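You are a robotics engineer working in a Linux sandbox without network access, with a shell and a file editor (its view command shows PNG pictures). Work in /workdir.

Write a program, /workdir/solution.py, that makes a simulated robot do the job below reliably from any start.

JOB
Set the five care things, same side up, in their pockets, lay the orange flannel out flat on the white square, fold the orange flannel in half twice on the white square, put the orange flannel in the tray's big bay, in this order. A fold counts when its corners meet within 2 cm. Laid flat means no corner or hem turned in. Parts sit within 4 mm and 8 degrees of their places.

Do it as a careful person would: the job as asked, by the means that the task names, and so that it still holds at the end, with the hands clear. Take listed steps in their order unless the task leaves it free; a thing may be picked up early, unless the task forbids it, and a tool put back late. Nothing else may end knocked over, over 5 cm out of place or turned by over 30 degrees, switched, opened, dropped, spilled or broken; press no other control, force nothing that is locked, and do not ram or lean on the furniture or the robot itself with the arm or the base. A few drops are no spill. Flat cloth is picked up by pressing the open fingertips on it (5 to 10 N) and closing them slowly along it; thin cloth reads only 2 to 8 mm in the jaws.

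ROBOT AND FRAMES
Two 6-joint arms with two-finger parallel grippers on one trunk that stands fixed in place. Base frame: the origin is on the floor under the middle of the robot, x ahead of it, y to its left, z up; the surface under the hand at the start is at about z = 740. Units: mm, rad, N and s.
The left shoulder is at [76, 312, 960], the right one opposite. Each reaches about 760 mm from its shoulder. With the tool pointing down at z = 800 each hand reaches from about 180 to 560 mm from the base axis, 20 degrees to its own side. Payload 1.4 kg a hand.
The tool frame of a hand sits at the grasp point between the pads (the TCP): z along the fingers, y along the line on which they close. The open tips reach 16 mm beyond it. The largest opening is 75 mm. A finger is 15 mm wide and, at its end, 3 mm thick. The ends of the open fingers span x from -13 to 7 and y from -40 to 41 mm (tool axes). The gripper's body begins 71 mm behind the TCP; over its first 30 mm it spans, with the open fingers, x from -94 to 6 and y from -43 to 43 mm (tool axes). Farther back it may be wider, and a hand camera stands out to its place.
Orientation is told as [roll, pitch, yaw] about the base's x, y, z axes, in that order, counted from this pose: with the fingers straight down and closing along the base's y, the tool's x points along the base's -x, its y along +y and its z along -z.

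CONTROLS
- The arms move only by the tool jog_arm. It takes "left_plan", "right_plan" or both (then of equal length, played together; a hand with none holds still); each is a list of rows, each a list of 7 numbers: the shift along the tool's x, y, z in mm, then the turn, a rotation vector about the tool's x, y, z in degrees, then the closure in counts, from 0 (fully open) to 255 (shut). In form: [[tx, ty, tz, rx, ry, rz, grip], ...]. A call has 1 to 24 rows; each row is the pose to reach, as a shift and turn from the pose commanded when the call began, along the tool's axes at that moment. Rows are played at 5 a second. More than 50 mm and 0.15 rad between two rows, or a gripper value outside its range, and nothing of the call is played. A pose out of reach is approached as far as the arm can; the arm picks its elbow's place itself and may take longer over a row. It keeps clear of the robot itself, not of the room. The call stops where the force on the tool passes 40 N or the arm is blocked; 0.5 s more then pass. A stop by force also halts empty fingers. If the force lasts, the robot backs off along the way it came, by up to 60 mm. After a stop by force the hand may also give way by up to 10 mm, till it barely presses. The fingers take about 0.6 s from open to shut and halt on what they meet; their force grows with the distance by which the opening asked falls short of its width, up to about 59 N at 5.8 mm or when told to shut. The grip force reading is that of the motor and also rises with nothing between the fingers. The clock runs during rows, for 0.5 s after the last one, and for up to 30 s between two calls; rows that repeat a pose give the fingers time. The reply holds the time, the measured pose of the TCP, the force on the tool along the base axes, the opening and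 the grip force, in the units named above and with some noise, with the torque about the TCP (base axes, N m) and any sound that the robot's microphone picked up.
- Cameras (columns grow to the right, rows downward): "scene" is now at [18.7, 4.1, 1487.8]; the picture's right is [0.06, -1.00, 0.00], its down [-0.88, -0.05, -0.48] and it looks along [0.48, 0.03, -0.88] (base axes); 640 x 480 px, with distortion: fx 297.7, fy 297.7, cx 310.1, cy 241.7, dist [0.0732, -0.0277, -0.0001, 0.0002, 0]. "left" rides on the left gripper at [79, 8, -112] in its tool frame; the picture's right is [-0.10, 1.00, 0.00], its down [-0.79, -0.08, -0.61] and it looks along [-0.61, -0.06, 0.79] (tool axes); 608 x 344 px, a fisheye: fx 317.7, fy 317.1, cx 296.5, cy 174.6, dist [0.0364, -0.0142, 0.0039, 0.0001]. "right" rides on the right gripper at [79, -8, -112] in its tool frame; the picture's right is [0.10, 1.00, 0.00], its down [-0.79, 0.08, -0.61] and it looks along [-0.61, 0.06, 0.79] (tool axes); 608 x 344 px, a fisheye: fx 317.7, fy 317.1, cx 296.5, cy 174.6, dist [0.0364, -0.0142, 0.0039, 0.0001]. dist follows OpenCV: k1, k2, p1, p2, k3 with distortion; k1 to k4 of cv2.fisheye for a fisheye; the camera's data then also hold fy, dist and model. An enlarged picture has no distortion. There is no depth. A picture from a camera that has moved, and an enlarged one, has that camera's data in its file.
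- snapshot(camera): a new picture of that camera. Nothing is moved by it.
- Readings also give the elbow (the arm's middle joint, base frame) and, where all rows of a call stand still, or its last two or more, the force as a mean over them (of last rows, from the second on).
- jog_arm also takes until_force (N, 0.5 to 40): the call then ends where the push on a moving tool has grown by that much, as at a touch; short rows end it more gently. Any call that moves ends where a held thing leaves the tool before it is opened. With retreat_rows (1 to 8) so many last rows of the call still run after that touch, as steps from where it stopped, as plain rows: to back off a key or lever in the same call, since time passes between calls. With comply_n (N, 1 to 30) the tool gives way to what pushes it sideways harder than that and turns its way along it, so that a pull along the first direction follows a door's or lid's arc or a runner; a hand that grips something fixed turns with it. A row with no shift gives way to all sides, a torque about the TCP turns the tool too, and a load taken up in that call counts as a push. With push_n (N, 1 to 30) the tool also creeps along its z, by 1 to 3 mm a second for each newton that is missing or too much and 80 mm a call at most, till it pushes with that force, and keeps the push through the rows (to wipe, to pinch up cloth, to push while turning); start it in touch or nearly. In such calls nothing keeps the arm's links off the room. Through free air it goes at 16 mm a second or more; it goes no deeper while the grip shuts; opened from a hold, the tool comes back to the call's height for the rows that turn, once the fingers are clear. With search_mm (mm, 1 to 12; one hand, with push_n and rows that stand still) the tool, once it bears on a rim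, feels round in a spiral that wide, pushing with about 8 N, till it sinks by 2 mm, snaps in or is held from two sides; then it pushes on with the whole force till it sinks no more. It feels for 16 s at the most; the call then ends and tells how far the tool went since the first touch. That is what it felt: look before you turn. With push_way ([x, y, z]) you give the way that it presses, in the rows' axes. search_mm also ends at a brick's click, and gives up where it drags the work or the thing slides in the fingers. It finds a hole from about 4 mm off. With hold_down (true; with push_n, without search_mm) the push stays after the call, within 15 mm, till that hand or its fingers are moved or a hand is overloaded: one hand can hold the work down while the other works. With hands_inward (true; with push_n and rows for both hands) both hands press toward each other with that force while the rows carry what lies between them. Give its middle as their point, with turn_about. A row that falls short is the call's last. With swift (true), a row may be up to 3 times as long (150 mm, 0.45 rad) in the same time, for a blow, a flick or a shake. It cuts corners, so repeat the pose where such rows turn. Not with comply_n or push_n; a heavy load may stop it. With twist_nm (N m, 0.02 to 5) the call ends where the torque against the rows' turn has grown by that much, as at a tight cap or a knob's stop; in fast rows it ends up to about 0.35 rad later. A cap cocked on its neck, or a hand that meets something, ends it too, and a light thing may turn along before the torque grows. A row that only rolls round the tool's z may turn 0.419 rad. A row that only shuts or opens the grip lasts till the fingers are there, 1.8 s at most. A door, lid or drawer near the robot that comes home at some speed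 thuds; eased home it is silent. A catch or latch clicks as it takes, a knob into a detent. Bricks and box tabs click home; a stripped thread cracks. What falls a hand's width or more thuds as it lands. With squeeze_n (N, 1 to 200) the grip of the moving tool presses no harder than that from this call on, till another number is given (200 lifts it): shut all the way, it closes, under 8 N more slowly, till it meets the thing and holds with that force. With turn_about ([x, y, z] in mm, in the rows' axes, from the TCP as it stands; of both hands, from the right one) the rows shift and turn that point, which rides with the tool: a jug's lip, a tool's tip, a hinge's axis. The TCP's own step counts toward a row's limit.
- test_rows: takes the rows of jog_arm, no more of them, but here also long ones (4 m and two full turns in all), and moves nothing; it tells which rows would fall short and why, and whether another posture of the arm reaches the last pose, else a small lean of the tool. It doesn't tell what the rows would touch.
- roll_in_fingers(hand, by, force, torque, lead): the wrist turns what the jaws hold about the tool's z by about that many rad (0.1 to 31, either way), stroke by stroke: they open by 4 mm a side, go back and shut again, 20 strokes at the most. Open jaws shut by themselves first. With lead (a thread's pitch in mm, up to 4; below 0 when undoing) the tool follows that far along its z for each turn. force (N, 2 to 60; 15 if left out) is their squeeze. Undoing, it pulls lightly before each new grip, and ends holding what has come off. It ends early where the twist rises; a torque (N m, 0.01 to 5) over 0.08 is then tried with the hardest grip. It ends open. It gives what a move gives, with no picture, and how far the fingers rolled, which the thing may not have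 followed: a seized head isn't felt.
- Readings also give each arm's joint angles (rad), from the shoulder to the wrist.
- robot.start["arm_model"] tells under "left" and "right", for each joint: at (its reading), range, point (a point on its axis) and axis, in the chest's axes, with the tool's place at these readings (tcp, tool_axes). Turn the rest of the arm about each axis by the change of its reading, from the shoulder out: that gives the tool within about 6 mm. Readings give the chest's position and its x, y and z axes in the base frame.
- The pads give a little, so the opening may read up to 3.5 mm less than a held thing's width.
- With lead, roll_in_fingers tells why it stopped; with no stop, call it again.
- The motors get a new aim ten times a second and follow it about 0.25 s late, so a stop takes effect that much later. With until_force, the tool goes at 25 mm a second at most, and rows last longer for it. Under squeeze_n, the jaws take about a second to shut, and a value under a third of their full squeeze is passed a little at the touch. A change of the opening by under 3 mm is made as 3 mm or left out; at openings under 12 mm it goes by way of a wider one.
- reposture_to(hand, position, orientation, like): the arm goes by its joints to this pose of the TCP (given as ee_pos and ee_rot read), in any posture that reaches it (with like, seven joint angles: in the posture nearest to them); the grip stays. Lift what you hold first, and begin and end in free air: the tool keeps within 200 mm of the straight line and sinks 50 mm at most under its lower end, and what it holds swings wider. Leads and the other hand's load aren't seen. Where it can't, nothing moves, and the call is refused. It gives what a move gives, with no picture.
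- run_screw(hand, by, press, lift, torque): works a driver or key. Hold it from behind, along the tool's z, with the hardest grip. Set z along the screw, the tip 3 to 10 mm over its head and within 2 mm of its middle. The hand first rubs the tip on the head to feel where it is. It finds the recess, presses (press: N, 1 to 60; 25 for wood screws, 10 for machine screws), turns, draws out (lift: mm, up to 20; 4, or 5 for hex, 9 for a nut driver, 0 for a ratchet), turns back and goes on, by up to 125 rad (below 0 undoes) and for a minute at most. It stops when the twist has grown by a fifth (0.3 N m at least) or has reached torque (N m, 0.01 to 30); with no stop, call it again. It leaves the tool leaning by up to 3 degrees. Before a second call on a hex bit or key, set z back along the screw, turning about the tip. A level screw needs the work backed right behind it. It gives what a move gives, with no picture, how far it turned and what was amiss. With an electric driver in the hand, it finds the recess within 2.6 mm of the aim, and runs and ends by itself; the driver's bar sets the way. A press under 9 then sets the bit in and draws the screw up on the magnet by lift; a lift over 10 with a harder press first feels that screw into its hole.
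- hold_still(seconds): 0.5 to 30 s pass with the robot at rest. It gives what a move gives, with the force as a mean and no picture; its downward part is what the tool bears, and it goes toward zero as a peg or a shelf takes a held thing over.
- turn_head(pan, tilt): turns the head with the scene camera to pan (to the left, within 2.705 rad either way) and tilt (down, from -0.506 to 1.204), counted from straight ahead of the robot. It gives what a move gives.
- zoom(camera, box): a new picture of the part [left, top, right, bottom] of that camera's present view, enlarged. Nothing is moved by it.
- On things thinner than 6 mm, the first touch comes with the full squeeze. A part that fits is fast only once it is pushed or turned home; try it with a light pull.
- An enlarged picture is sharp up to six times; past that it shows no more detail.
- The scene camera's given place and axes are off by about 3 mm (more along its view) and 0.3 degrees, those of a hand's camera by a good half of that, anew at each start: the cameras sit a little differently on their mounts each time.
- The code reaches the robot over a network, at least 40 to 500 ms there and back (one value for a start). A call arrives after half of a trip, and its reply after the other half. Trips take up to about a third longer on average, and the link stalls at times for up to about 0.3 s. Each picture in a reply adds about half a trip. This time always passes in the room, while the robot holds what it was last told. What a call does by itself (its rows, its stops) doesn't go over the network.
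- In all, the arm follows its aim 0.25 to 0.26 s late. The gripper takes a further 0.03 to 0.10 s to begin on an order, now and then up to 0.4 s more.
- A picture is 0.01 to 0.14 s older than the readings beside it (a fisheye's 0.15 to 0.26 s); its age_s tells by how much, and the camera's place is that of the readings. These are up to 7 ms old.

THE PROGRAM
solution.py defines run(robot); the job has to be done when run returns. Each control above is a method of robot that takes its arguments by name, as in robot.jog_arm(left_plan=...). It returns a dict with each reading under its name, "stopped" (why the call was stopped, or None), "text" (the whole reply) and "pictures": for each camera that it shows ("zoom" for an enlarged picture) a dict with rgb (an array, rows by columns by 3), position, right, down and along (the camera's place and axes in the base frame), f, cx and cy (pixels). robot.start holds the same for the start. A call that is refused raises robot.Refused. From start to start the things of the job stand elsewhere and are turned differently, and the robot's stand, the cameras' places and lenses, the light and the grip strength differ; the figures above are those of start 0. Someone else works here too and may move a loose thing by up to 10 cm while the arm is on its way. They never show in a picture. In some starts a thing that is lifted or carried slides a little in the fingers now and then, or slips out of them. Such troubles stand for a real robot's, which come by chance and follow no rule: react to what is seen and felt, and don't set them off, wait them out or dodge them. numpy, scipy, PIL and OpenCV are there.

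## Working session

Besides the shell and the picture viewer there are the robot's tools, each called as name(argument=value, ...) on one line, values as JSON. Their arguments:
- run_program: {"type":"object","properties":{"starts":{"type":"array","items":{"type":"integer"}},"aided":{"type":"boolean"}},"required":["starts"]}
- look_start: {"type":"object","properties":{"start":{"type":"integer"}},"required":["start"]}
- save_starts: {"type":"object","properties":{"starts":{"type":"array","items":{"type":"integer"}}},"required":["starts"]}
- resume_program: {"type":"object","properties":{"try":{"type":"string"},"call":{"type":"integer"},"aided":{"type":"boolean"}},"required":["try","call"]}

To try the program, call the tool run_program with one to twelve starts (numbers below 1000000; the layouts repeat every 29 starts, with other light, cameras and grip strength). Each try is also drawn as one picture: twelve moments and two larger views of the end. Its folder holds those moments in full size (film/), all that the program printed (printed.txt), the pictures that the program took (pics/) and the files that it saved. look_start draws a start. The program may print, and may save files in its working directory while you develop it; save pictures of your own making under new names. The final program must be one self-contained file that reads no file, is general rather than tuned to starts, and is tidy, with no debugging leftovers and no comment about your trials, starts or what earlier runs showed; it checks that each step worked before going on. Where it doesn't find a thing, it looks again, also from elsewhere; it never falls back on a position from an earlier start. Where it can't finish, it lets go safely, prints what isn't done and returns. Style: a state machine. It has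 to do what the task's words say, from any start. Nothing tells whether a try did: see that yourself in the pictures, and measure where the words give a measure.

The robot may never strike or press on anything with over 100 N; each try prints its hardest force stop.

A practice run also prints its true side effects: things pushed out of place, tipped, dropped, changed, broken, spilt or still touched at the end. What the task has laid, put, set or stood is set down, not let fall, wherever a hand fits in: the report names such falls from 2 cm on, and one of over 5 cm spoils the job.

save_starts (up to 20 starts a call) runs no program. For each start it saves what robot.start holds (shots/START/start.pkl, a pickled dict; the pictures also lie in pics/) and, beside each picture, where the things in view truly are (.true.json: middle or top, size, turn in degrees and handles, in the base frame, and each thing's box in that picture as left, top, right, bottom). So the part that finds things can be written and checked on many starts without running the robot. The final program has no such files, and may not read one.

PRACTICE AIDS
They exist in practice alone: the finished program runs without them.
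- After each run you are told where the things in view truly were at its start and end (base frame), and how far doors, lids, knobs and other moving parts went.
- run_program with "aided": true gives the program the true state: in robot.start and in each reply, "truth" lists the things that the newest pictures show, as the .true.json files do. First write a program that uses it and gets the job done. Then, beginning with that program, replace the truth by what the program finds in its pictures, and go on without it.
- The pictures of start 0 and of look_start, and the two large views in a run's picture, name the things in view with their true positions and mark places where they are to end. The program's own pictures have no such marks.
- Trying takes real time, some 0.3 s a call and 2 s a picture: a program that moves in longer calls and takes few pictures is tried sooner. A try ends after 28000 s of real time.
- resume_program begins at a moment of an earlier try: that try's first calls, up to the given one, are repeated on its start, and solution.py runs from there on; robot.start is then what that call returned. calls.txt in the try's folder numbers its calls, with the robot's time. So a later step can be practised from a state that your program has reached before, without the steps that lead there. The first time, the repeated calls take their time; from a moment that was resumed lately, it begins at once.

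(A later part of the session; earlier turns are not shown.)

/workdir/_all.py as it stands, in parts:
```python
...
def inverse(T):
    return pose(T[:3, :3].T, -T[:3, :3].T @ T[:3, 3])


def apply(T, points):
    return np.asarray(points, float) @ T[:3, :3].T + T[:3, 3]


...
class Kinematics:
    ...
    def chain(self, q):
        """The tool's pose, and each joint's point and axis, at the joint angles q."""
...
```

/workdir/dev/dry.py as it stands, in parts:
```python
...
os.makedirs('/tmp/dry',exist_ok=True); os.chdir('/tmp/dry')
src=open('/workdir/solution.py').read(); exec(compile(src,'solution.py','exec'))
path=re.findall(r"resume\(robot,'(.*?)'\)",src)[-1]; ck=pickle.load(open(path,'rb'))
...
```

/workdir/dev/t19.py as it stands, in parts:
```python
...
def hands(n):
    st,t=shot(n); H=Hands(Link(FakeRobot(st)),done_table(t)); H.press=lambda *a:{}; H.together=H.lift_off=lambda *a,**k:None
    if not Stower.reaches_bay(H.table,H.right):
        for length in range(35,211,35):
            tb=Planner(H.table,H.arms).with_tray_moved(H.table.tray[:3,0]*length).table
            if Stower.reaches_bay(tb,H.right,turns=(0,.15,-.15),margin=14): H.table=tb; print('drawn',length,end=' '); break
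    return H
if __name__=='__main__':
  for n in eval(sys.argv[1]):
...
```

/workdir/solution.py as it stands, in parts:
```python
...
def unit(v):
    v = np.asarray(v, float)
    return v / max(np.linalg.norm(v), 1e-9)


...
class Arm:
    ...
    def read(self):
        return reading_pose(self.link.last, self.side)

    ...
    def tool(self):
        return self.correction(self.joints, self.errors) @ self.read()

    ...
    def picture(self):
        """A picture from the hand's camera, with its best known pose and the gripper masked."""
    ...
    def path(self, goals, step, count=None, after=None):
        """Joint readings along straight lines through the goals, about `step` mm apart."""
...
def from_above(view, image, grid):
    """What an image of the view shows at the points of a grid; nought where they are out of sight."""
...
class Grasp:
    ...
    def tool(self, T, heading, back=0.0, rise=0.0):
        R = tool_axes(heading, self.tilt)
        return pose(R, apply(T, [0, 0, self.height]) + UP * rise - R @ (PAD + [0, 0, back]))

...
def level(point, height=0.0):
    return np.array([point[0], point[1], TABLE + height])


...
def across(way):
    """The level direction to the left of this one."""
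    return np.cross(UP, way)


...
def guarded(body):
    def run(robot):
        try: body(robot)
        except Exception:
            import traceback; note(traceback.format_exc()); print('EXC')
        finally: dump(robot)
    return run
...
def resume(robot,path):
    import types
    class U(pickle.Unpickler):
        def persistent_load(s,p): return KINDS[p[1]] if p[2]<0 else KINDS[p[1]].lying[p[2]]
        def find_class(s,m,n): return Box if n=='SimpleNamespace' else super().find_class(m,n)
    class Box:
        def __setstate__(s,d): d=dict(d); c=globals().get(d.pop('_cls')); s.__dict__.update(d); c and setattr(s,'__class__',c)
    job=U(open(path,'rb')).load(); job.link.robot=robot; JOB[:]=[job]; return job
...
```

```bash
cd /workdir && cat src/b_kin.py src/a_geom.py dev/log0.py dev/c2.py dev/main.py dev/mk.sh; ls; ls runs 2>/dev/null | tail
```

```text
class Kinematics:
    """One arm's chain of six turning joints, in the base frame."""

    def __init__(self, start, side):
        model = start["arm_model"][side]
        self.used = [i for i, axis in enumerate(model["axis"]) if np.linalg.norm(axis) > 0.5]
        u, _, vt = np.linalg.svd(np.array(start["chest axes"], float).T)
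        chest = pose(u @ vt, start["chest position"])
        self.at = np.array(model["at"])[self.used]
        self.range = np.array(model["range"])[self.used]
        self.points = apply(chest, np.array(model["point"])[self.used])
        self.axes = np.array([unit(a) for a in np.array(model["axis"])[self.used]]) @ chest[:3, :3].T
        u, _, vt = np.linalg.svd(np.array(model["tool_axes"], float).T)
        self.home = chest @ pose(u @ vt, model["tcp"])
        self.foot = self.points[0, :2]
        self.wrist = self.points[4] + self.axes[4] * ((self.points[5] - self.points[4]) @ self.axes[4])
        self.wrist_sense = np.sign(self.axes[1] @ np.cross(self.axes[4], self.axes[5]))

    def chain(self, q):
        """The tool's pose, and each joint's point and axis, at the joint angles q."""
        T, points, axes = np.eye(4), [], []
        for angle, point, axis in zip(q - self.at, self.points, self.axes):
            points.append(apply(T, point))
            axes.append(T[:3, :3] @ axis)
            R = rot(axis * angle)
            T = T @ pose(R, point - R @ point)
        return T @ self.home, np.array(points), np.array(axes)

    def forward(self, q):
        return self.chain(q)[0]

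    def jacobian(self, q):
        T, points, axes = self.chain(q)
        return T, np.hstack([np.cross(axes, T[:3, 3] - points), axes]).T

    def solve(self, goal, excess=0.0):
        """The joint angles that reach the pose with the elbow up, or None. The second to fourth
        joints are parallel, and the last two meet in the wrist."""
        (a1, n, a3, a4, a5, a6), (p1, p2, p3, p4) = self.axes, self.points[:4]
        move = goal @ inverse(self.home)
        wrist = apply(move, self.wrist)
        d1 = angle_about(a1, self.wrist - p1, wrist - p1)
        back = rot(-a1 * d1)
        R, wrist = back @ move[:3, :3], p1 + back @ (wrist - p1)
        d5 = (math.asin(np.clip(n @ R @ a6, -1, 1)) - math.asin(n @ a6)) * self.wrist_sense
        R5 = rot(a5 * d5)
        pitch = angle_about(n, R5 @ a6, R @ a6)
        Rn = rot(n * pitch)
        d6 = angle_about(a6, a5, R5.T @ Rn.T @ R @ a5)
        span = wrist - Rn @ (self.wrist - p4) - p2
        upper, fore = p3 - p2, p4 - p3
        cosine = (span @ span - upper @ upper - fore @ fore) / (2 * math.sqrt((upper @ upper) * (fore @ fore)))
        if abs(cosine) > 1:
            return None
        bend = math.acos(cosine) - angle_about(n, upper, fore)
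        d2 = angle_about(n, upper + rot(n * bend) @ fore, span)
        q = self.at + [d1, d2, bend * (n @ a3), (pitch - d2 - bend) * (n @ a4), d5, d6]
        middle = self.range.mean(1)
        q = middle + wrap(q - middle)
        return q if self.within(q, -excess) else None

    def within(self, q, margin):
        return (q > self.range[:, 0] + margin).all() and (q < self.range[:, 1] - margin).all()


def angle_about(axis, a, b):
    """The turn about the axis that takes a toward b."""
    cross = (a[1] * b[2] - a[2] * b[1], a[2] * b[0] - a[0] * b[2], a[0] * b[1] - a[1] * b[0])
    return math.atan2(axis @ cross, a @ b - (a @ axis) * (b @ axis))


def reading_pose(reply, side):
    R = Rotation.from_euler("xyz", reply[side + "_ee_rot"]).as_matrix() @ TOOL_DOWN
    return pose(R, reply[side + "_ee_pos"])


def tool_axes(yaw, tilt=0.0, lean=0.0):
    """Fingers down, turned by yaw, then pointed forward by tilt and to the left by lean."""
    return rot_z(yaw) @ rot([lean, 0, 0]) @ rot([0, -tilt, 0]) @ TOOL_DOWN
import collections
import contextlib
import copy
import itertools
import math

import cv2
import numpy as np
from scipy import ndimage
from scipy.optimize import least_squares
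from scipy.spatial.transform import Rotation

TABLE = 740.0
UP = np.array([0.0, 0.0, 1.0])
TOOL_DOWN = np.diag([-1.0, 1.0, -1.0])


def unit(v):
    v = np.asarray(v, float)
    return v / max(np.linalg.norm(v), 1e-9)


def rot(vector):
    return cv2.Rodrigues(np.asarray(vector, float))[0]


def rotvec(matrix):
    return Rotation.from_matrix(matrix).as_rotvec()


def rot_z(angle):
    c, s = math.cos(angle), math.sin(angle)
    return np.array([[c, -s, 0.0], [s, c, 0.0], [0.0, 0.0, 1.0]])


def pose(R, p):
    T = np.eye(4)
    T[:3, :3], T[:3, 3] = R, p
    return T


def inverse(T):
    return pose(T[:3, :3].T, -T[:3, :3].T @ T[:3, 3])


def apply(T, points):
    return np.asarray(points, float) @ T[:3, :3].T + T[:3, 3]


def shifted(T, shift):
    return pose(T[:3, :3], T[:3, 3] + shift)


def between(a, b, share):
    return pose(a[:3, :3] @ rot(share * rotvec(a[:3, :3].T @ b[:3, :3])), a[:3, 3] + share * (b[:3, 3] - a[:3, 3]))


def wrap(angle, period=2 * math.pi):
    return (angle + period / 2) % period - period / 2


class View:
    """A picture with its camera: T takes camera axes (right, down, along) to the base frame."""

    def __init__(self, picture, T=None):
        self.picture = picture
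        self.rgb = np.ascontiguousarray(picture["rgb"])
        self.f = np.array([picture["f"], picture.get("fy", picture["f"])], float)
        self.c = np.array([picture["cx"], picture["cy"]], float)
        self.model = picture.get("model")
        self.dist = np.asarray(picture.get("dist", []), float)
        if T is None:
            u, _, vt = np.linalg.svd(np.array([picture["right"], picture["down"], picture["along"]], float).T)
            T = pose(u @ vt, picture["position"])
        self.T = T

    def project(self, points, T=None):
        T = self.T if T is None else T
        q = (np.asarray(points, float) - T[:3, 3]) @ T[:3, :3]
        if self.model == "fisheye":
            r = np.maximum(np.hypot(q[..., 0], q[..., 1]), 1e-9)
            a = np.minimum(np.arctan2(r, q[..., 2]), 1.6)
            k, s = self.dist, a * a
            n = q[..., :2] * (a * (1 + s * (k[0] + s * (k[1] + s * (k[2] + s * k[3])))) / r)[..., None]
        else:
            n = q[..., :2] / np.maximum(q[..., 2:], 1e-3)
            if self.model == "radial":
                k, s = self.dist, np.minimum((n * n).sum(-1), 2.2)
                x, y = n[..., 0], n[..., 1]
                g = 1 + s * (k[0] + s * (k[1] + s * k[4]))
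                n = np.stack([x * g + 2 * k[2] * x * y + k[3] * (s + 2 * x * x),
                              y * g + k[2] * (s + 2 * y * y) + 2 * k[3] * x * y], -1)
        return n * self.f + self.c

    def rays(self, pixels):
        n = (np.asarray(pixels, float) - self.c) / self.f
        r = np.maximum(np.linalg.norm(n, axis=-1), 1e-9)
        k, a = self.dist, r.copy()
        if self.model == "fisheye":
            for _ in range(8):
                s = a * a
                a = r / (1 + s * (k[0] + s * (k[1] + s * (k[2] + s * k[3]))))
            d = np.concatenate([n * (np.sin(a) / r)[..., None], np.cos(a)[..., None]], -1)
        else:
            if self.model == "radial":
                for _ in range(8):
                    s = a * a
                    a = r / (1 + s * (k[0] + s * (k[1] + s * k[4])))
            d = np.concatenate([n * (a / r)[..., None], np.ones_like(r)[..., None]], -1)
        return d @ self.T[:3, :3].T

    def on_plane(self, pixels, z):
        d = self.rays(pixels)
        return self.T[:3, 3] + d * ((z - self.T[2, 3]) / np.minimum(d[..., 2:], -1e-6))

    def inside(self, pixels, margin=2):
        h, w = self.rgb.shape[:2]
        return ((pixels[..., 0] >= margin) & (pixels[..., 0] <= w - 1 - margin)
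                & (pixels[..., 1] >= margin) & (pixels[..., 1] <= h - 1 - margin))
import pickle, io
LOG=[]; NOTES=[]
_call=Link.call
def _logged(self,name,**k):
    r=_call(self,name,**k)
    rec={a:b for a,b in r.items() if a!='pictures'}
    if r.get('pictures'):
        rec['pictures']={c:{a:b for a,b in p.items() if a!='rgb'} for c,p in r['pictures'].items()}
    LOG.append((name,k,rec))
    return r
Link.call=_logged
def note(*a):
    NOTES.append(f'[{len(LOG)}] '+' '.join(str(np.round(x,2).tolist()) if isinstance(x,(np.ndarray,np.floating,float)) else str(x) for x in a))
def dump(robot,extra=None):
    open('notes.txt','w').write('\n'.join(NOTES)+'\n')
    pickle.dump(({a:b for a,b in robot.start.items() if a!='pictures'},LOG,extra),open('log.pkl','wb'))
def guarded(body):
    def run(robot):
        try: body(robot)
        except Exception:
            import traceback; note(traceback.format_exc()); print('EXC')
        finally: dump(robot)
    return run
def truth_of(r,name):
    return [t for t in r['truth'] if name in t['name']]
def last_truth():
    for n,k,r in LOG[::-1]:
        if r.get('truth') and r.get('pictures'): return r['truth']
def true_miss(p):
    t=last_truth()
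    if not t: return ''
    key=p.kind.name.split()[-1]; tray=[x for x in t if 'care tray' in x['name']]
    c=[x for x in t if key in x['name'] and 'goal' not in x['name']]
    if not c or not tray: return 'no truth'
    T=flat_pose(*tray[0]['centre'][:2],math.radians(tray[0]['yaw']))
    m=min((apply(inverse(T),x['centre'])-[*p.leg.pocket,POCKET_FLOOR+p.kind.height/2] for x in c),key=np.linalg.norm)
    return 'TRUE '+str(m.round(1))
def true_cloth():
    t=last_truth(); c=[x for x in t or [] if 'orange' in x['name'] and 'own_corners' in x]
    if not c: return ''
    C=np.array(c[0]['own_corners']); g=lambda i,j:(C[j]-C[i])[:2].round().astype(int).tolist()
    if np.linalg.norm(C[0]-C[2])<90: return f'TRUE2 max {max(np.linalg.norm(a-b) for a in C for b in C):.0f} rel {g(0,1)} {g(0,2)} {g(0,3)} at {C[0].round().tolist()}'
    if np.linalg.norm(C[0]-C[1])<70: return f'TRUE1 gaps {g(0,1)} {g(3,2)} at {C[[0,3]].round().tolist()}'
    return 'TRUE '+str(C[:,:2].round().astype(int).tolist())
JOB=[]; BASE=[0]
def checkpoint(name):
    job=JOB[0]; robot=job.link.robot; job.link.robot=None
    import sys,types
    class P(pickle.Pickler):
        def persistent_id(s,o):
            if isinstance(o,Kind): return ('kind',KINDS.index(o.upright),o.upright.lying.index(o) if o is not o.upright else -1)
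        def reducer_override(s,o):
            if type(o).__name__ in globals() and globals()[type(o).__name__] is type(o) and hasattr(o,'__dict__') and type(o).__name__!='Rotation':
                return (types.SimpleNamespace,(),{**o.__dict__,'_cls':type(o).__name__})
            return NotImplemented
    P(open(f'ck_{name}.pkl','wb')).dump(job); job.link.robot=robot; note('checkpoint',name,BASE[0]+len(LOG))
def resume(robot,path):
    import types
    class U(pickle.Unpickler):
        def persistent_load(s,p): return KINDS[p[1]] if p[2]<0 else KINDS[p[1]].lying[p[2]]
        def find_class(s,m,n): return Box if n=='SimpleNamespace' else super().find_class(m,n)
    class Box:
        def __setstate__(s,d): d=dict(d); c=globals().get(d.pop('_cls')); s.__dict__.update(d); c and setattr(s,'__class__',c)
    job=U(open(path,'rb')).load(); job.link.robot=robot; JOB[:]=[job]; return job
def snap(p,r=110):
    JOB[0].head.close_up([level(p)+[x,y,0] for x in (-r*.75,r*.75) for y in (-r,r)]); note('snap',true_cloth())
def variant(first):
    import glob,os
    return int(os.path.basename(sorted(glob.glob('/workdir/runs/*'))[-1])[:3])-first
def own():
    JOB[0].head.overview()
    return np.array([x for x in last_truth() if 'orange' in x['name'] and 'own_corners' in x][0]['own_corners'])
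def tipshot(arm,r=40):
    v=arm.picture(); u=v.project(arm.tip[None])[0]
    JOB[0].link.call('zoom',camera=arm.side,box=[int(u[0]-r*4/3),int(u[1]-r),int(u[0]+r*4/3),int(u[1]+r)])
def let_go(self):
    L=self.left; L.set_opening(24,4,2); L.move(shifted(L.tool,[-22,0,6]),shifted(L.tool,[-25,0,50]),step=8); self.hands.park()
FILM=[]
def resume_any(robot,pattern):
    import glob
    p=np.array(list(robot.start['pictures'].values())[0]['position']); best=None
    for path in glob.glob('/workdir/runs/'+pattern):
        j=resume(robot,path); d=np.linalg.norm((inverse(j.head.error)@j.head.wide.T)[:3,3]-p)
        if best is None or d<best[0]: best=(d,path)
    note('resumed',best[1][14:],best[0]); return resume(robot,best[1])
def peek(arm,p,r=80):
    v=arm.picture(); u=v.project(np.array(p)[None])[0]; u=np.clip(u,[r,r],[608-r,344-r])
    JOB[0].link.call('zoom',camera=arm.side,box=[int(u[0]-r),int(u[1]-r),int(u[0]+r),int(u[1]+r)])
def wall(arm,p,along,name,r=60):
    v=arm.picture(); u=v.project(np.array(p)[None]+UP*8)[0]; u=np.clip(u,[r,r],[608-r,344-r])
    z=View(JOB[0].link.call('zoom',camera=arm.side,box=[int(u[0]-r),int(u[1]-r),int(u[0]+r),int(u[1]+r)])['pictures']['zoom'])
    z.T=v.T@inverse(v.read@v.mount)@z.T
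    G=p+np.arange(-36,36,.25)[None,:,None]*along+np.arange(26,-10,-.25)[:,None,None]*UP
    im=np.ascontiguousarray(from_above(z,z.rgb,G)); im[104,::20]=255; im[100:108,::40]=255; im[::4,144]=255
    cv2.imwrite(f'w_{name}.png',im[...,::-1])
def truly():
    t=[x for x in last_truth() or [] if 'orange' in x['name'] and 'own_corners' in x]
    return np.array(t[0]['own_corners']) if t else np.zeros((4,3))
SEEN=set(); STOP=[]
class Halt(Exception): pass
def stage(job,state):
    n=state.__name__
    if n in ('spread','fold_once','fold_again','spin','stow') and n not in SEEN:
        SEEN.add(n); JOB[:]=[job]; keep=(job.retry,job.flannel,job.step); job.retry=job.flannel=job.step=None
        checkpoint(n); job.retry,job.flannel,job.step=keep
    if n in STOP: raise Halt(n)
def job_at(robot,pattern):
    j=resume_any(robot,pattern); j.retry=j.examine; return j
@guarded
def run(robot):
    j=job_at(robot,'141_start3/ck_spin.pkl'); f=Stower(j.hands,j.head); FILM.extend([1,1])
    try: f.stow(f.look(),6)
    except Trouble as t: note('TROUBLE',t); f.give_up()
    j.hands.park(); f.look()
run=guarded(run)
#!/bin/bash
cd /workdir; (for f in src/[a-y]_*.py; do cat $f; echo; echo; done; for f in "$@"; do cat $f; echo; done) > solution.py
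python3 -m py_compile solution.py
__pycache__
_all.py
dev
pics
runs
shots
solution.py
src
start0
v
140_start6
141_start22
141_start3
142_start3
143_start3
144_start3
145_start3
146_start3
147_start3
148_start128
```

```bash
cd /workdir && for r in 148_start128 141_start3 141_start22 140_start6; do echo == $r; grep -E 'shut|hang|beneath|STATE (fold|stow|spin)' runs/$r/notes.txt | cut -c1-150; done; cat dev/m.sh dev/calls.py dev/pp.py
```

```text
== 148_start128
[274] STATE fold_once 577.5
[290] shut right 2.1 54.3 None
[291] shut left 2.3 44.7 None
[319] STATE fold_once 674.5
[332] shut right 2.1 55.0 None
[333] shut left 2.1 54.9 None
[337] hang 2.1 2.1
[348] STATE fold_again 743.0
[362] STATE fold_again 784.2
[375] STATE fold_again 814.1
[392] shut right 1.9 44.6 None
[400] shut left 1.9 58.2 None
[403] beneath 0.0 1.7
[415] STATE stow 907.9
[436] shut right 3.4 59.3 None
[440] beneath 0.74 3.4
[446] STATE stow 972.5
[472] STATE stow 1024.8
[490] shut right 3.4 48.6 None
[494] beneath 0.0 3.4
== 141_start3
[300] STATE fold_once 601.8
[313] shut right 2.1 53.2 None
[314] shut left 2.2 57.0 None
[318] hang 2.1 2.2
[330] STATE fold_again 665.4
[344] STATE fold_again 705.6
[368] STATE fold_again 757.2
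[392] STATE fold_again 813.8
[412] shut right 2.5 53.8 None
[420] shut left 10.4 36.5 None
[423] shut left 2.5 56.9 None
[426] beneath 0.0 2.5
[438] STATE spin 919.8
[449] STATE stow 948.7
[460] shut right 2.7 43.3 None
[469] STATE stow 998.8
[479] shut right 3.2 46.9 None
[483] beneath 0.23 3.1
== 141_start22
[330] STATE fold_once 613.8
[340] shut right 2.4 49.7 None
[341] shut left 2.4 40.0 None
[345] hang 2.4 2.4
[356] STATE fold_again 667.1
[370] STATE fold_again 705.5
[394] STATE fold_again 753.4
[414] shut right 2.4 48.5 None
[422] shut left 2.4 49.9 None
[425] beneath 0.0 2.4
[437] STATE spin 843.8
== 140_start6
#!/bin/bash
# m.sh regex run...
re=$1; shift
for r in "$@"; do for d in /workdir/runs/$r*/; do echo "== $(basename $d)"; grep -v "^ " $d/notes.txt | grep -E "$re" | sed -E 's/flannel \[\[[^T]*\]\] \[[^T]*\] /fl /; s/array//g; s/([0-9]\.[0-9])[0-9]+/\1/g; s/\.0([^0-9])/\1/g; s/, +/,/g; s/ None//' | cut -c1-170; done; done
import pickle,sys,glob,numpy as np
np.set_printoptions(suppress=True,linewidth=200)
run,a,b=sys.argv[1],int(sys.argv[2]),int(sys.argv[3]); sides=sys.argv[4:] or ['left']
st,LOG,_=pickle.load(open(glob.glob(f'/workdir/runs/{run}/')[0]+'log.pkl','rb'))
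for i,(n,k,r) in list(enumerate(LOG,1))[a-1:b]:
    if 'left_ee_pos' not in r: print(i,n); continue
    for s in sides:
        print(i,n,s[0],len(k.get(s+'_plan',[])),{x:y for x,y in k.items() if 'plan' not in x and x in('push_n','until_force')},np.round(r[s+'_ee_pos']),np.degrees(r[s+'_ee_rot']).round(),np.round(r[s+'_contact_force']),r[s+'_opening'],r['stopped'] or '')
import sys,glob,pickle,os,cv2,numpy as np
# pp.py run ncols width callnumbers... : pictures of these calls
run,n,W=sys.argv[1],int(sys.argv[2]),int(sys.argv[3]); d=glob.glob(f'/workdir/runs/{run}*/')[0]
st,LOG,_=pickle.load(open(d+'log.pkl','rb'))
fs=[f for f in sorted(glob.glob(d+'pics/*.png'),key=lambda f:int(os.path.basename(f).split('_')[0])) if not os.path.basename(f).startswith('000_')]
calls=[i for i,(nm,k,r) in enumerate(LOG,1) for c in (r.get('pictures') or {})]; fs=fs[len(fs)-len(calls):]
ims=[];H=W*3//4
for a in sys.argv[4:]:
    c=int(a.split(':')[0]); i=max(k for k,x in enumerate(calls) if x<=c); im=cv2.imread(fs[i])
    if im.shape[1]==608 and ':' not in a: im=im[60:270,160:440]
    k=min(W/im.shape[1],H/im.shape[0]); im=cv2.resize(im,None,fx=k,fy=k,interpolation=cv2.INTER_AREA if k<1 else cv2.INTER_CUBIC)[:H,:W]
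    im=np.clip(255*(im/255.)**0.8,0,255).astype(np.uint8); o=np.zeros((H,W,3),np.uint8); o[:im.shape[0],:im.shape[1]]=im
    cv2.putText(o,f'{calls[i]} '+os.path.basename(fs[i])[:-4],(4,14),0,.45,(0,255,255),1); ims.append(o)
while len(ims)%n: ims.append(ims[0]*0)
cv2.imwrite('/workdir/v/o.png',np.vstack([np.hstack(ims[i:i+n]) for i in range(0,len(ims),n)]))
```

```bash
cd /workdir && sed -n '/STATE fold_again/,$p' runs/148_start128/notes.txt | cut -c1-260 | head -120
```

```text
[348] STATE fold_again 743.0
[348] checkpoint fold_again 348
[348] swing 0 0 -1.0 -1.0 [392.0, 123.02, 740.0]
[352] pressed None (array([-1.27784817, -0.24090441, -0.82197693]), array([-0.21,  0.06,  3.72])) (array([2.74870459e-04, 1.51561029e-01, 4.27159331e+00]), array([-1.02,  0.17,  4.62]))
[355] STATE examine 770.3
[362] flannel [[285.0, 29.0], [533.0, 87.0], [509.0, 208.0], [259.0, 150.0]] [-2, 129, -4, 128, 70, 76] 179 
[362] STATE fold_again 784.2
[362] swing 4 0 -1.0 -1.0 [392.0, 123.02, 740.0]
[365] TROUBLE a row fell short
[365] STATE recover 797.5
[368] STATE examine 801.0
[375] flannel [[285.0, 29.0], [533.0, 87.0], [509.0, 208.0], [259.0, 150.0]] [-2, 129, -4, 128, 70, 76] 179 
[375] STATE fold_again 814.1
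[378] sight left [2.35, 1.97, 0.7] [-0.31, 0.08, -0.3] 0.64 583
[380] pressed None (array([-1.56273993, -0.43312697,  0.27173275]), array([-1.72,  0.94,  3.05]))
[380] borne [-1.72, 0.94, 3.05] [0.07, -0.16, 0.1]
[381] borne [-5.0, 3.2, 9.3] [0.05, -0.24, 0.13]
[382] gathered 47.2 [497.48, 97.55, 740.61] [2.8, 2.8, 8.6] None
[385] pressed None (array([-0.97683124,  0.26066892,  5.28938187]), array([-2.87, -2.52,  3.49]))
[386] opening 2.0 8.82 [-14.0, -14.0, -14.0, -14.0, -14.0, -14.0, -14.0, -14.0, 7.0, 8.5, 10.0, 7.5, 5.5, 4.5, 2.5, 1.5, 0.5, -0.5, -1.0] 12.66
[387] slid None 5.36 0.15 -3.31 [-0.97, -4.49, 4.66]
[388] slid None 5.36 0.13 -1.51 [-2.2, -4.16, 3.91]
[390] slid None 5.36 -1.84 3.7 [-5.33, -7.3, 4.34]
[392] shut right 1.9 44.6 None
[395] flannel [[290.0, 28.0], [539.0, 89.0], [513.0, 209.0], [267.0, 149.0]] [-4, 129, -2, 128, 69, 77] 177 
[397] pressed None (array([ 0.30859924, -0.87475256, -2.51420367]), array([-2.21, -0.32,  2.37]))
[398] slid None -2.6 0.48 -1.23 [1.08, 2.65, 2.22]
[400] shut left 1.9 58.2 None
[401] flaps 124.14 5.7 [26.48, 14.19] true [[-515.0, 23.0], [-515.0, 23.0], [-515.0, 23.0], [-515.0, 23.0]]
[401] page right 0.0 0.0 0
[401] page right 0.0 0.1 0
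[401] page left 0.0 0.0 0
[401] page left 0.15 0.9 -0.1
[403] beneath 0.0 1.7
[406] held [1.98, -1.04, 4.81] [-2.16, 5.44, -2.07] [0.13, 1.38, 13.11] [2.34, -0.58, 7.8]
[407] STATE examine 890.7
[415] flannel [[286.0, 30.0], [417.0, 61.0], [376.0, 174.0], [263.0, 153.0]] [117, 132, 137, 127, 187, 177] 126 
[415] STATE stow 907.9
[415] checkpoint stow 415
[416] tray [517.01, -251.63] 177.56 0.74
[416] tow 0.1 10
[419] sight left [1.52, 3.79, 0.45] [0.11, -0.06, -0.09] 0.71 527
[421] pressed None (array([-1.28823265,  0.92157027,  2.51456896]), array([-0.93,  3.17,  6.48]))
[421] borne [-0.93, 3.17, 6.48] [0.03, 0.21, -0.15]
[422] borne [-0.1, 2.7, 4.5] [-0.01, 0.15, -0.09]
[423] borne [-0.1, 1.9, 7.1] [0.01, 0.27, -0.12]
[424] borne [-0.4, 2.3, 8.5] [-0.01, 0.22, -0.04]
[426] gathered 46.4 [314.1, 59.12, 741.41] [-3.7, 2.2, 9.3] None
[429] pressed None (array([-1.50792417, -0.19797804,  5.3574356 ]), array([-0.99, -2.39,  3.32]))
[430] opening 14.0 8.09 [-0.5, 0.0, 0.0, 0.0, 0.5, 0.5, 0.5, 0.5, 0.5, 0.5, 1.5, 3.0, 6.0, 11.5, 9.5, 5.5, 5.5, -14.0, -14.0] 18.11
[431] slid None 5.41 0.07 -0.74 [1.41, -2.28, 2.72]
[432] slid None 5.41 -0.67 0.82 [0.39, -3.36, 3.37]
[434] slid None 5.41 -0.44 1.41 [0.43, -3.73, 3.85]
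[436] shut right 3.4 59.3 None
[440] beneath 0.74 3.4
[440] TROUBLE a layer of the flannel was missed
[440] STATE recover 960.4
[442] STATE examine 966.4
[446] flannel [[279.0, 32.0], [404.0, 50.0], [379.0, 169.0], [265.0, 162.0]] [126, 131, 137, 121, 187, 177] 127 
[446] STATE stow 972.5
[447] tray [517.01, -251.63] 177.57 0.74
[447] tow 0.1 10
[450] sight left [1.92, 3.1, 0.4] [0.05, -0.01, 0.06] 0.67 592
[452] pressed None (array([-1.98898746,  0.78615255,  1.36119594]), array([-0.88,  2.64,  6.01]))
[452] borne [-0.88, 2.64, 6.01] [0.04, 0.38, -0.28]
[453] borne [-0.4, 5.8, 14.4] [0.06, 0.42, -0.27]
[454] gathered 46.4 [308.22, 58.96, 741.67] [-3.4, 3.5, 9.4] None
[457] pressed None (array([-1.77768748, -0.52279575,  5.78990328]), array([-1.13, -2.48,  3.67]))
[458] opening 14.0 6.5 [-1.0, -1.0, -0.5, 0.0, 0.5, 1.0, 1.5, 2.0, 3.0, 3.5, 4.5, 5.5, 5.5, 7.0, 8.0, 7.0, 13.5, -14.0, 16.5] 19.12
[458] borne [-3.95, 3.69, 9.65] [-0.03, -0.02, -0.03]
[459] gathered 36.8 [313.89, 58.93, 741.84] [-2.2, 1.0, 4.2] None
[460] opening 14.0 5.77 [-1.0, -0.5, -0.5, 0.0, 0.5, 1.5, 2.0, 2.5, 3.0, 3.5, 4.0, 4.5, 5.5, 6.5, 5.5, 7.0, -14.0, -14.0, 17.0] 15.8
[460] borne [-2.2, 1.0, 4.2] [0.0, 0.08, 0.0]
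[461] borne [-0.7, 1.5, 6.6] [0.06, 0.12, -0.04]
[462] borne [-0.6, 3.0, 11.3] [0.03, 0.26, -0.07]
[463] gathered 30.9 [314.22, 57.1, 741.91] [-2.6, 3.7, 7.8] stopped in row 6 (left hand): the held thing left the tool; the commanded pose is now the measured one
[464] opening 14.0 5.95 [-1.0, -1.0, -0.5, 0.0, 0.0, 1.0, 1.5, 2.0, 2.5, 3.5, 4.5, 5.0, 6.0, 6.0, 6.0, -14.0, -14.0, 17.5, 19.0] 16.14
[465] TROUBLE the flannel's hems did not rise
[465] STATE recover 1009.4
[466] STATE examine 1012.2
[472] flannel [[274.0, 33.0], [404.0, 44.0], [379.0, 163.0], [265.0, 159.0]] [122, 131, 138, 126, 190, 176] 123 
[472] STATE stow 1024.8
[473] tray [517.01, -251.63] 177.56 0.73
[473] tow 0.1 10
[476] sight left [1.3, 2.11, 0.28] [0.05, -0.01, 0.04] 0.67 605
[478] pressed None (array([-1.8373404 ,  0.58460567,  1.40370327]), array([-0.39,  1.98,  5.28]))
[478] borne [-0.39, 1.98, 5.28] [0.04, 0.4, -0.26]
[479] borne [-1.4, 8.5, 19.8] [0.07, 0.51, -0.31]
[480] gathered 46.8 [303.55, 52.47, 741.32] [-2.9, 3.3, 9.5] None
[483] pressed None (array([-1.19562646, -0.26844921,  5.57613286]), array([-0.41, -2.57,  3.4 ]))
[484] opening 14.0 8.36 [-1.0, -0.5, -0.5, 0.0, 0.5, 1.5, 1.5, 2.5, 3.5, 3.5, 4.5, 5.0, 6.5, 10.0, 11.5, 8.5, 5.0, -14.0, 18.0] 19.32
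[485] slid None 5.36 -0.46 -0.19 [1.11, -3.57, 4.44]
[486] slid None 5.36 -0.84 1.08 [0.65, -3.41, 3.73]
[488] slid None 5.36 -1.17 1.87 [0.16, -3.4, 3.16]
[490] shut right 3.4 48.6 None
[494] beneath 0.0 3.4
[499] towed [14.97, -0.73, 5.69] [-1.41, -0.39, 4.66]
[500] STATE examine 1095.1
[504] flannel [[535.0, -309.0], [652.0, -320.0], [691.0, -226.0], [549.0, -190.0]] [135, 151, 105, 132, 180, 191] 117 
[504] STATE check_bay 1100.3
[505] tray [517.01, -251.62] 177.56 0.74
[505] out of bay [-6.33, 0.27, 0.0]
[507] pressed None (array([ 2.70453035, -0.10672375, -2.48354087]), array([-0.79,  0.05,  2.75]))
[508] pressed None (array([ 2.89995453, -0.39899663, -2.71116086]), array([2.99, 0.63, 9.27]))
[509] drawn None (array([13.10049311,  0.35679858, -0.33906431]), array([4.01, 0.35, 7.1 ]))
[510] STATE examine 1116.1
[514] flannel [[540.0, -313.0], [629.0, -335.0], [679.0, -242.0], [550.0, -191.0]] [160, 146, 113, 129, 199, 192] 117 
[514] STATE check_bay 1121.2
[515] tray [516.98, -251.63] 177.56 0.75
[515] out of bay [0.0, 0.0, 0.0]
[515] STATE look 1121.2
[517] tray [516.98, -251.63] 177.56 0.74
[517] pocket crepe eraser 1.72 0.35 0.93
[517] pocket wax tin 0.67 0.0 1.0
[517] pocket wax tin 1.81 0.0 1.0
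[517] pocket welt brush 1.88 0.04 1.0
[517] pocket cream jar 1.57 0.0 0.99
[517] STATE plan 1121.2
[517] STATE finish 1121.2
```

```bash
cd /workdir && python3 dev/pp.py 148 3 520 386 395 403:f 403 415 494:f
```

```text
(no output)
```

View /workdir/v/o.png

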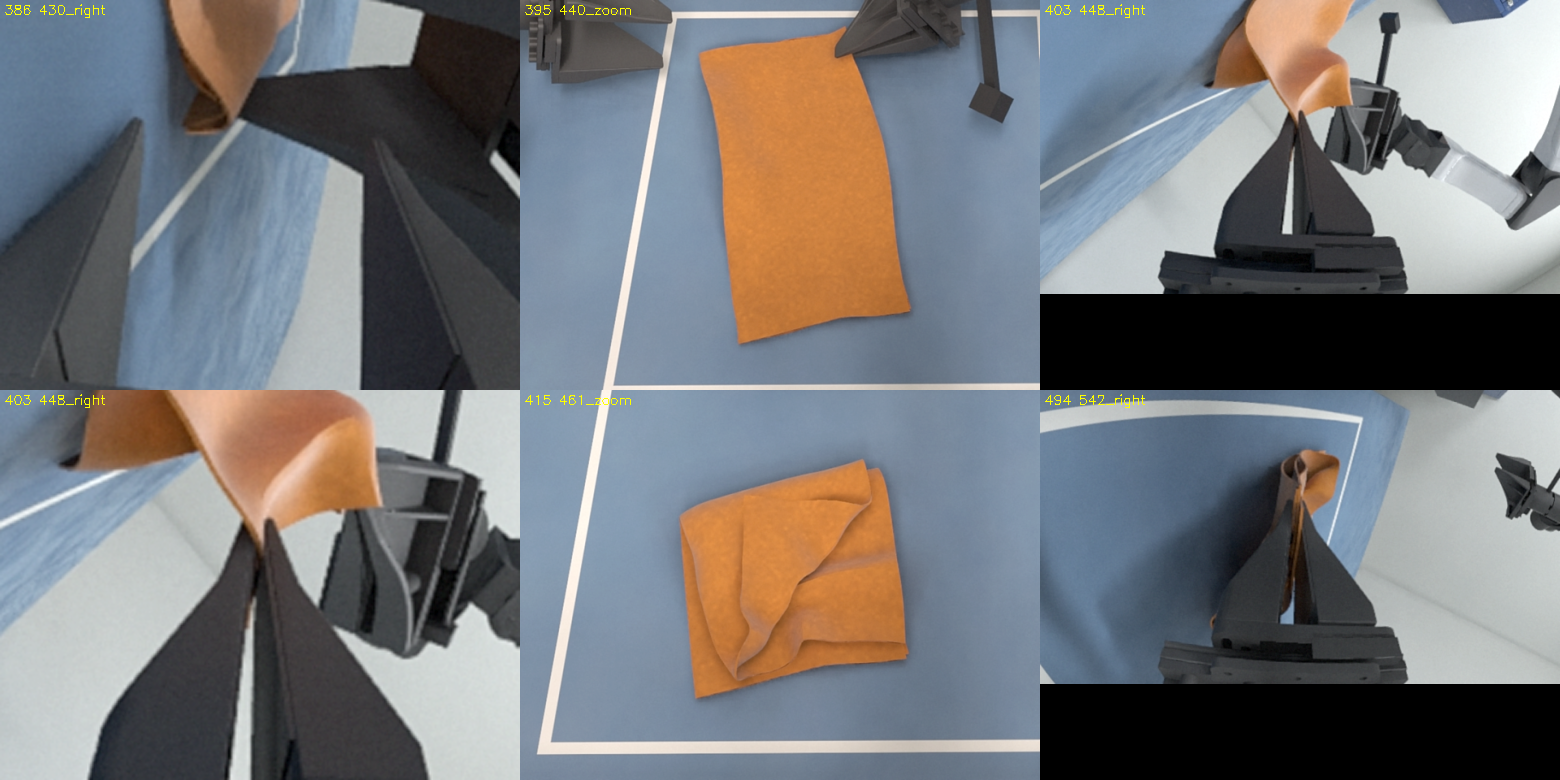

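```bash
cd /workdir && cat > dev/t30.py <<'E'
import sys,glob,pickle,os,json
src=open('/workdir/solution.py').read().split('run=guarded(run)')[0]; exec(src)
class Rb: pass
def load(run,ck):
    d=f'/workdir/runs/{run}/'; st,LG,_=pickle.load(open(d+'log.pkl','rb'))
    fs=[f for f in sorted(glob.glob(d+'pics/*.png'),key=lambda f:int(os.path.basename(f).split('_')[0])) if not os.path.basename(f).startswith('000_')]
    calls=[i for i,(nm,k,r) in enumerate(LG,1) for c in (r.get('pictures') or {})]; fs=fs[len(fs)-len(calls):]
    j=resume(Rb(),'/workdir/runs/'+ck)
    def goto(c):
        j.link.last=next(r for n,k,r in LG[:c][::-1] if 'left_ee_pos' in r)
        n,k,r=LG[c-1]
        if r.get('pictures'):
            cam=list(r['pictures'])[0]; p=dict(r['pictures'][cam]); p['rgb']=cv2.imread(fs[calls.index(c)])[...,::-1].copy()
            j.link.call=lambda *a,**k:{'pictures':{cam:p}}
    return j,goto,LG
if __name__=='__main__':
    ims=[]
    for run,ck,c0,c in (('148_start128','148_start128/ck_stow.pkl',392,403),('141_start3','141_start3/ck_spin.pkl',412,426),('141_start22','141_start22/ck_spin.pkl',414,425),
        ('148_start128','148_start128/ck_stow.pkl',436,440),('148_start128','148_start128/ck_stow.pkl',490,494),('141_start3','141_start3/ck_spin.pkl',479,483)):
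        j,goto,LG=load(run,ck); a=j.hands.right; goto(c0); p0=level(a.tip); way=unit(a.tool[:3,2]*[1,1,0]); goto(c); v=a.picture()
        G=p0+np.arange(60,-60,-.5)[:,None,None]*-across(way)+np.arange(60,-60,-.5)[None,:,None]*way
        im=np.ascontiguousarray(from_above(v,v.rgb,G)); im[::20,120]=255; im[120,::20]=255; im[118:123,118:123]=(255,0,0)
        t=a.tip-p0; print(run,c,(t@-across(way)).round(),(t@way).round(),t[2].round())
        ims.append(np.vstack([cv2.resize(im,(300,300)),cv2.resize(v.rgb[0:300,150:450],(300,300))])[...,::-1])
    cv2.imwrite('/workdir/v/o.png',np.hstack(ims))
E
python3 dev/t30.py
```

```text
148_start128 403 -39.0 -9.0 60.0
141_start3 426 -40.0 -3.0 56.0
141_start22 425 -41.0 -3.0 57.0
148_start128 440 -1.0 9.0 44.0
148_start128 494 -1.0 9.0 43.0
141_start3 483 -2.0 9.0 41.0
```

View /workdir/v/o.png

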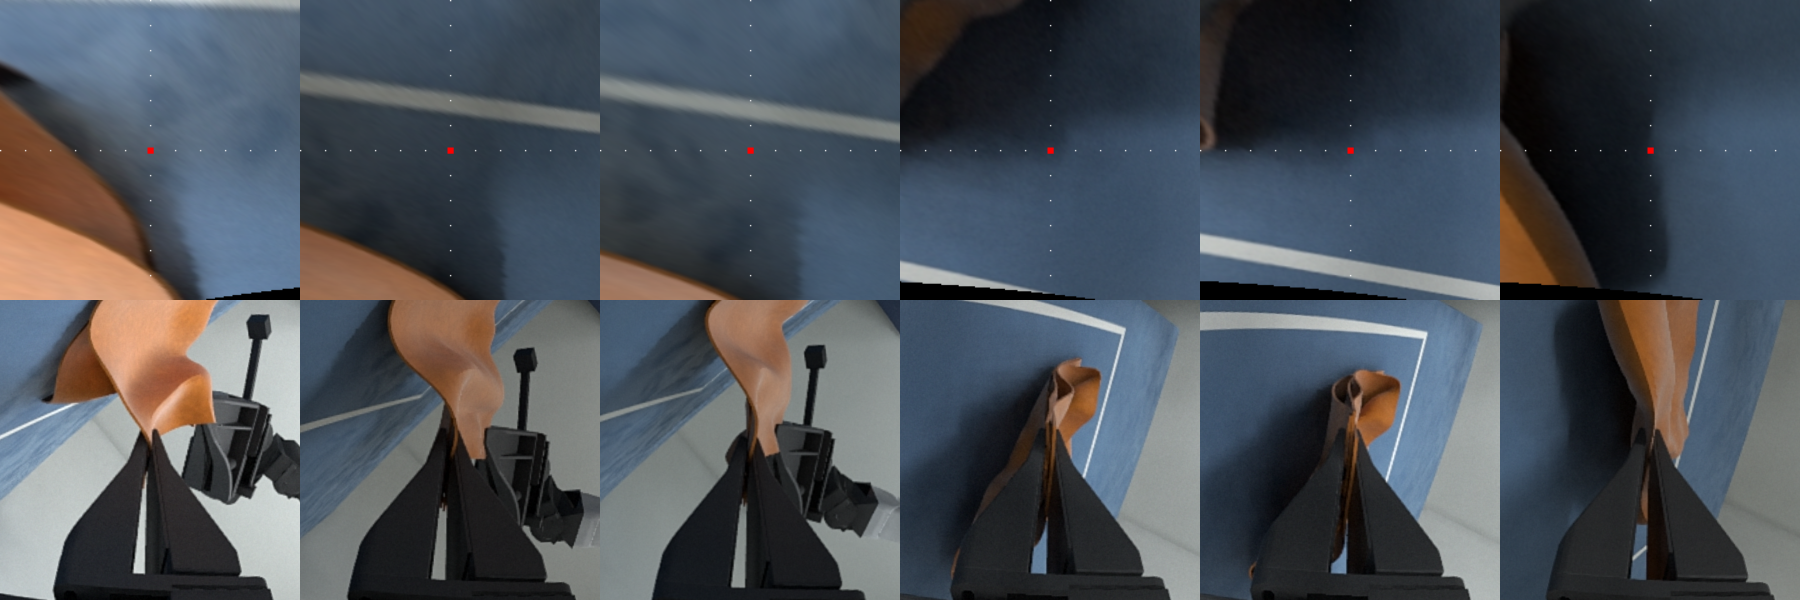

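```bash
cd /workdir && cat > dev/t31.py <<'E'
from t30 import *
np.set_printoptions(suppress=True,precision=0,linewidth=200)
def skel(a,q):
    T,P,A=a.kin.chain(q); w=apply(T@inverse(a.kin.home),a.kin.wrist)
    return np.array([P[1],P[2],P[3],w,T[:3,3]-T[:3,2]*70,T[:3,3],apply(T,a.mount[:3,3])])
def dist(S,U):
    seg=lambda S,i,k:S[i]+np.linspace(0,1,30)[:,None]*(S[k]-S[i])
    names={'upper':(0,1),'fore':(1,2),'w1':(2,3),'w2':(3,4),'fing':(4,5),'cam':(4,6)}
    return sorted((round(np.linalg.norm(seg(S,*a)[:,None]-seg(U,*b),axis=-1).min()),n,m) for n,a in names.items() for m,b in names.items())[:4]
for run,ck,cs in (('148_start128','148_start128/ck_stow.pkl',(351,353,354,355,363,364,365)),('141_start3','141_start3/ck_spin.pkl',range(331,338)),('141_start22','141_start22/ck_spin.pkl',range(357,364))):
    j,goto,LG=load(run,ck); L,R=j.hands.arms
    for c in cs:
        if LG[c-1][0]!='jog_arm': continue
        goto(c); S,U=skel(L,L.joints),skel(R,R.joints); print(run,c,L.tip,R.tip,dist(S,U),(LG[c-1][2]['stopped'] or '')[:90])
        if c in(354,): print(S,U)
        if c==365: print(LG[c-1][2]['text'][:700])
E
cd dev && python3 t31.py; cd ..; grep -n "HAND_BODY\|def hand_points" -A6 src/[c-g]*.py | head -50; ls runs/148_start128/film
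```

```text
148_start128 351 [374. 195. 754.] [376.  -7. 754.] [(162, 'cam', 'w1'), (162, 'cam', 'w2'), (165, 'w2', 'w1'), (165, 'w2', 'w2')] 
148_start128 353 [470. 165. 740.] [300.  58. 746.] [(106, 'fore', 'fore'), (106, 'fore', 'w1'), (144, 'cam', 'w1'), (144, 'cam', 'w2')] 
148_start128 354 [511. 135. 746.] [290. 100. 748.] [(55, 'fore', 'fore'), (55, 'fore', 'w1'), (86, 'upper', 'fore'), (86, 'upper', 'w1')] stopped in row 14 (right hand): the arm was blocked (forearm on the other arm); the comman
[[  78.  292.  960.]
 [ 304.  192. 1053.]
 [ 531.   92. 1006.]
 [ 534.   91.  932.]
 [ 513.  127.  835.]
 [ 517.  128.  765.]
 [ 471.  195.  876.]] [[  71. -283.  960.]
 [ 207.  -73. 1042.]
 [ 343.  136. 1000.]
 [ 340.  131.  926.]
 [ 295.  113.  832.]
 [ 293.  108.  762.]
 [ 223.   88.  879.]]
148_start128 355 [514. 132. 807.] [288.  92. 786.] [(47, 'fore', 'fore'), (47, 'fore', 'w1'), (82, 'upper', 'fore'), (82, 'upper', 'w1')] 
148_start128 363 [222. 564. 938.] [296.  93. 792.] [(308, 'upper', 'w1'), (308, 'upper', 'w2'), (312, 'upper', 'fore'), (326, 'upper', 'cam')] 
148_start128 364 [222. 564. 938.] [297.  95. 754.] [(308, 'upper', 'w1'), (308, 'upper', 'w2'), (310, 'upper', 'fore'), (338, 'upper', 'cam')] 
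148_start128 365 [494. 141. 787.] [297.  95. 753.] [(91, 'fore', 'fore'), (91, 'fore', 'w1'), (101, 'upper', 'fore'), (101, 'upper', 'w1')] 
time_s: 797.5
left_ee_pos: [499.5, 134.4, 805.3]
left_ee_rot: [0.01, 0.005, -0.776]
left_contact_force: [-0.9, 0.9, 0.3]
left_ft_torque: [-0.01, -0.01, 0.02]
left_opening: 4.8
left_grasp_force: 0.0
left_joint angles: [0.4, 1.138, 0.0, 0.775, 1.232, 1.581, -0.379]
left_elbow: [298.9, 198.9, 1071.0]
left hand out of reach, approached as far as the arm can: row 19 (row 19: the arm would meet the other arm; short by 14.0 mm and 0.0 rad)
right_ee_pos: [297.5, 102.3, 768.1]
right_ee_rot: [0.021, -0.114, 1.14]
right_contact_force: [-0.2, -0.1, -0.2]
right_ft_torque: [-0.03, 0.04, 0.03]
right_opening: 4.4
right_grasp_force: 0.0
right_joint angles: [1.035, 1.031, 0.0, 1.117, 0.883, 1.538, -0.103]
rig
141_start3 331 [228. 564. 938.] [374.  61. 790.] [(378, 'upper', 'fore'), (378, 'upper', 'w1'), (378, 'upper', 'w2'), (400, 'upper', 'cam')] 
141_start3 332 [228. 564. 938.] [376.  64. 754.] [(377, 'upper', 'fore'), (378, 'upper', 'w1'), (379, 'upper', 'w2'), (409, 'upper', 'cam')] 
141_start3 333 [377. 269. 752.] [376.  63. 754.] [(178, 'w2', 'w1'), (178, 'w2', 'w2'), (179, 'fore', 'fore'), (179, 'fore', 'w1')] 
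141_start3 334 [377. 269. 740.] [376.  63. 742.] [(178, 'w2', 'w1'), (178, 'w2', 'w2'), (179, 'fore', 'fore'), (179, 'fore', 'w1')] 
141_start3 335 [462. 213. 741.] [290. 102. 743.] [(118, 'fore', 'fore'), (118, 'fore', 'w1'), (151, 'upper', 'fore'), (151, 'upper', 'w1')] 
141_start3 336 [479. 162. 741.] [273. 148. 743.] [(71, 'fore', 'fore'), (71, 'fore', 'w1'), (95, 'upper', 'fore'), (95, 'upper', 'w1')] 
141_start3 337 [480. 158. 743.] [273. 148. 744.] [(70, 'fore', 'fore'), (70, 'fore', 'w1'), (94, 'upper', 'fore'), (94, 'upper', 'w1')] 
141_start22 357 [220. 562. 940.] [375.  30. 792.] [(395, 'upper', 'w1'), (395, 'upper', 'w2'), (397, 'upper', 'fore'), (430, 'upper', 'cam')] 
141_start22 358 [220. 562. 940.] [377.  32. 753.] [(395, 'upper', 'w1'), (395, 'upper', 'w2'), (396, 'upper', 'fore'), (439, 'upper', 'cam')] 
141_start22 359 [375. 238. 753.] [377.  31. 753.] [(170, 'cam', 'w1'), (170, 'cam', 'w2'), (179, 'w2', 'w1'), (179, 'w2', 'w2')] 
141_start22 360 [376. 238. 739.] [377.  32. 741.] [(170, 'cam', 'w1'), (170, 'cam', 'w2'), (180, 'w2', 'w1'), (180, 'w2', 'w2')] 
141_start22 361 [464. 185. 740.] [290.  73. 742.] [(123, 'fore', 'fore'), (123, 'fore', 'w1'), (143, 'cam', 'w1'), (143, 'cam', 'w2')] 
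141_start22 362 [482. 136. 740.] [274. 117. 743.] [(72, 'fore', 'fore'), (72, 'fore', 'w1'), (110, 'upper', 'fore'), (110, 'upper', 'w1')] 
141_start22 363 [487. 130. 777.] [274. 124. 766.] [(68, 'fore', 'fore'), (68, 'fore', 'w1'), (105, 'upper', 'fore'), (105, 'upper', 'w1')] 
src/g_plan.py:3:HAND_BODY = np.array([[x, y, z] for x in (-94, -40, 13) for y in (-60, -30, 0, 30, 60) for z in (-68, -100)]
src/g_plan.py-4-                     + [[x, y, z] for x in (60, 102) for y in (-28, 0, 28) for z in (-95, -135)]
src/g_plan.py-5-                     + [[x, y, z] for x in (-85, -5) for y in (-40, 40) for z in (-130, -170)], float)
src/g_plan.py-6-FINGER_SKIN = np.array([[x, y, z] for z, back, thick in ((16, -2, 3), (8, -8, 4), (0, -14, 5), (-12, -22, 9),
src/g_plan.py-7-                                                        (-25, -31, 14), (-45, -46, 20))
src/g_plan.py-8-                        for x in (6.5, (6.5 + back) / 2, back) for y in (0, thick)], float)
src/g_plan.py-9-
--
src/g_plan.py:11:def hand_points(opening, half_width=60.0):
src/g_plan.py-12-    finger = FINGER_SKIN + [0, opening / 2, 0]
src/g_plan.py:13:    return np.vstack([finger, finger * [1, -1, 1], np.clip(HAND_BODY, [-200, -half_width, -200], [200, half_width, 0])])
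src/g_plan.py-14-
src/g_plan.py-15-
src/g_plan.py-16-class Thing:
src/g_plan.py-17-    """One care thing: its kind, its pose, the pocket that it sits in, if any, and whether it was well seen."""
src/g_plan.py-18-
src/g_plan.py-19-    def __init__(self, kind, T, pocket=None, sure=False):
00_0s.png
01_73s.png
02_124s.png
03_232s.png
04_400s.png
05_504s.png
06_609s.png
07_711s.png
08_859s.png
09_1025s.png
10_1101s.png
11_1124s.png
```

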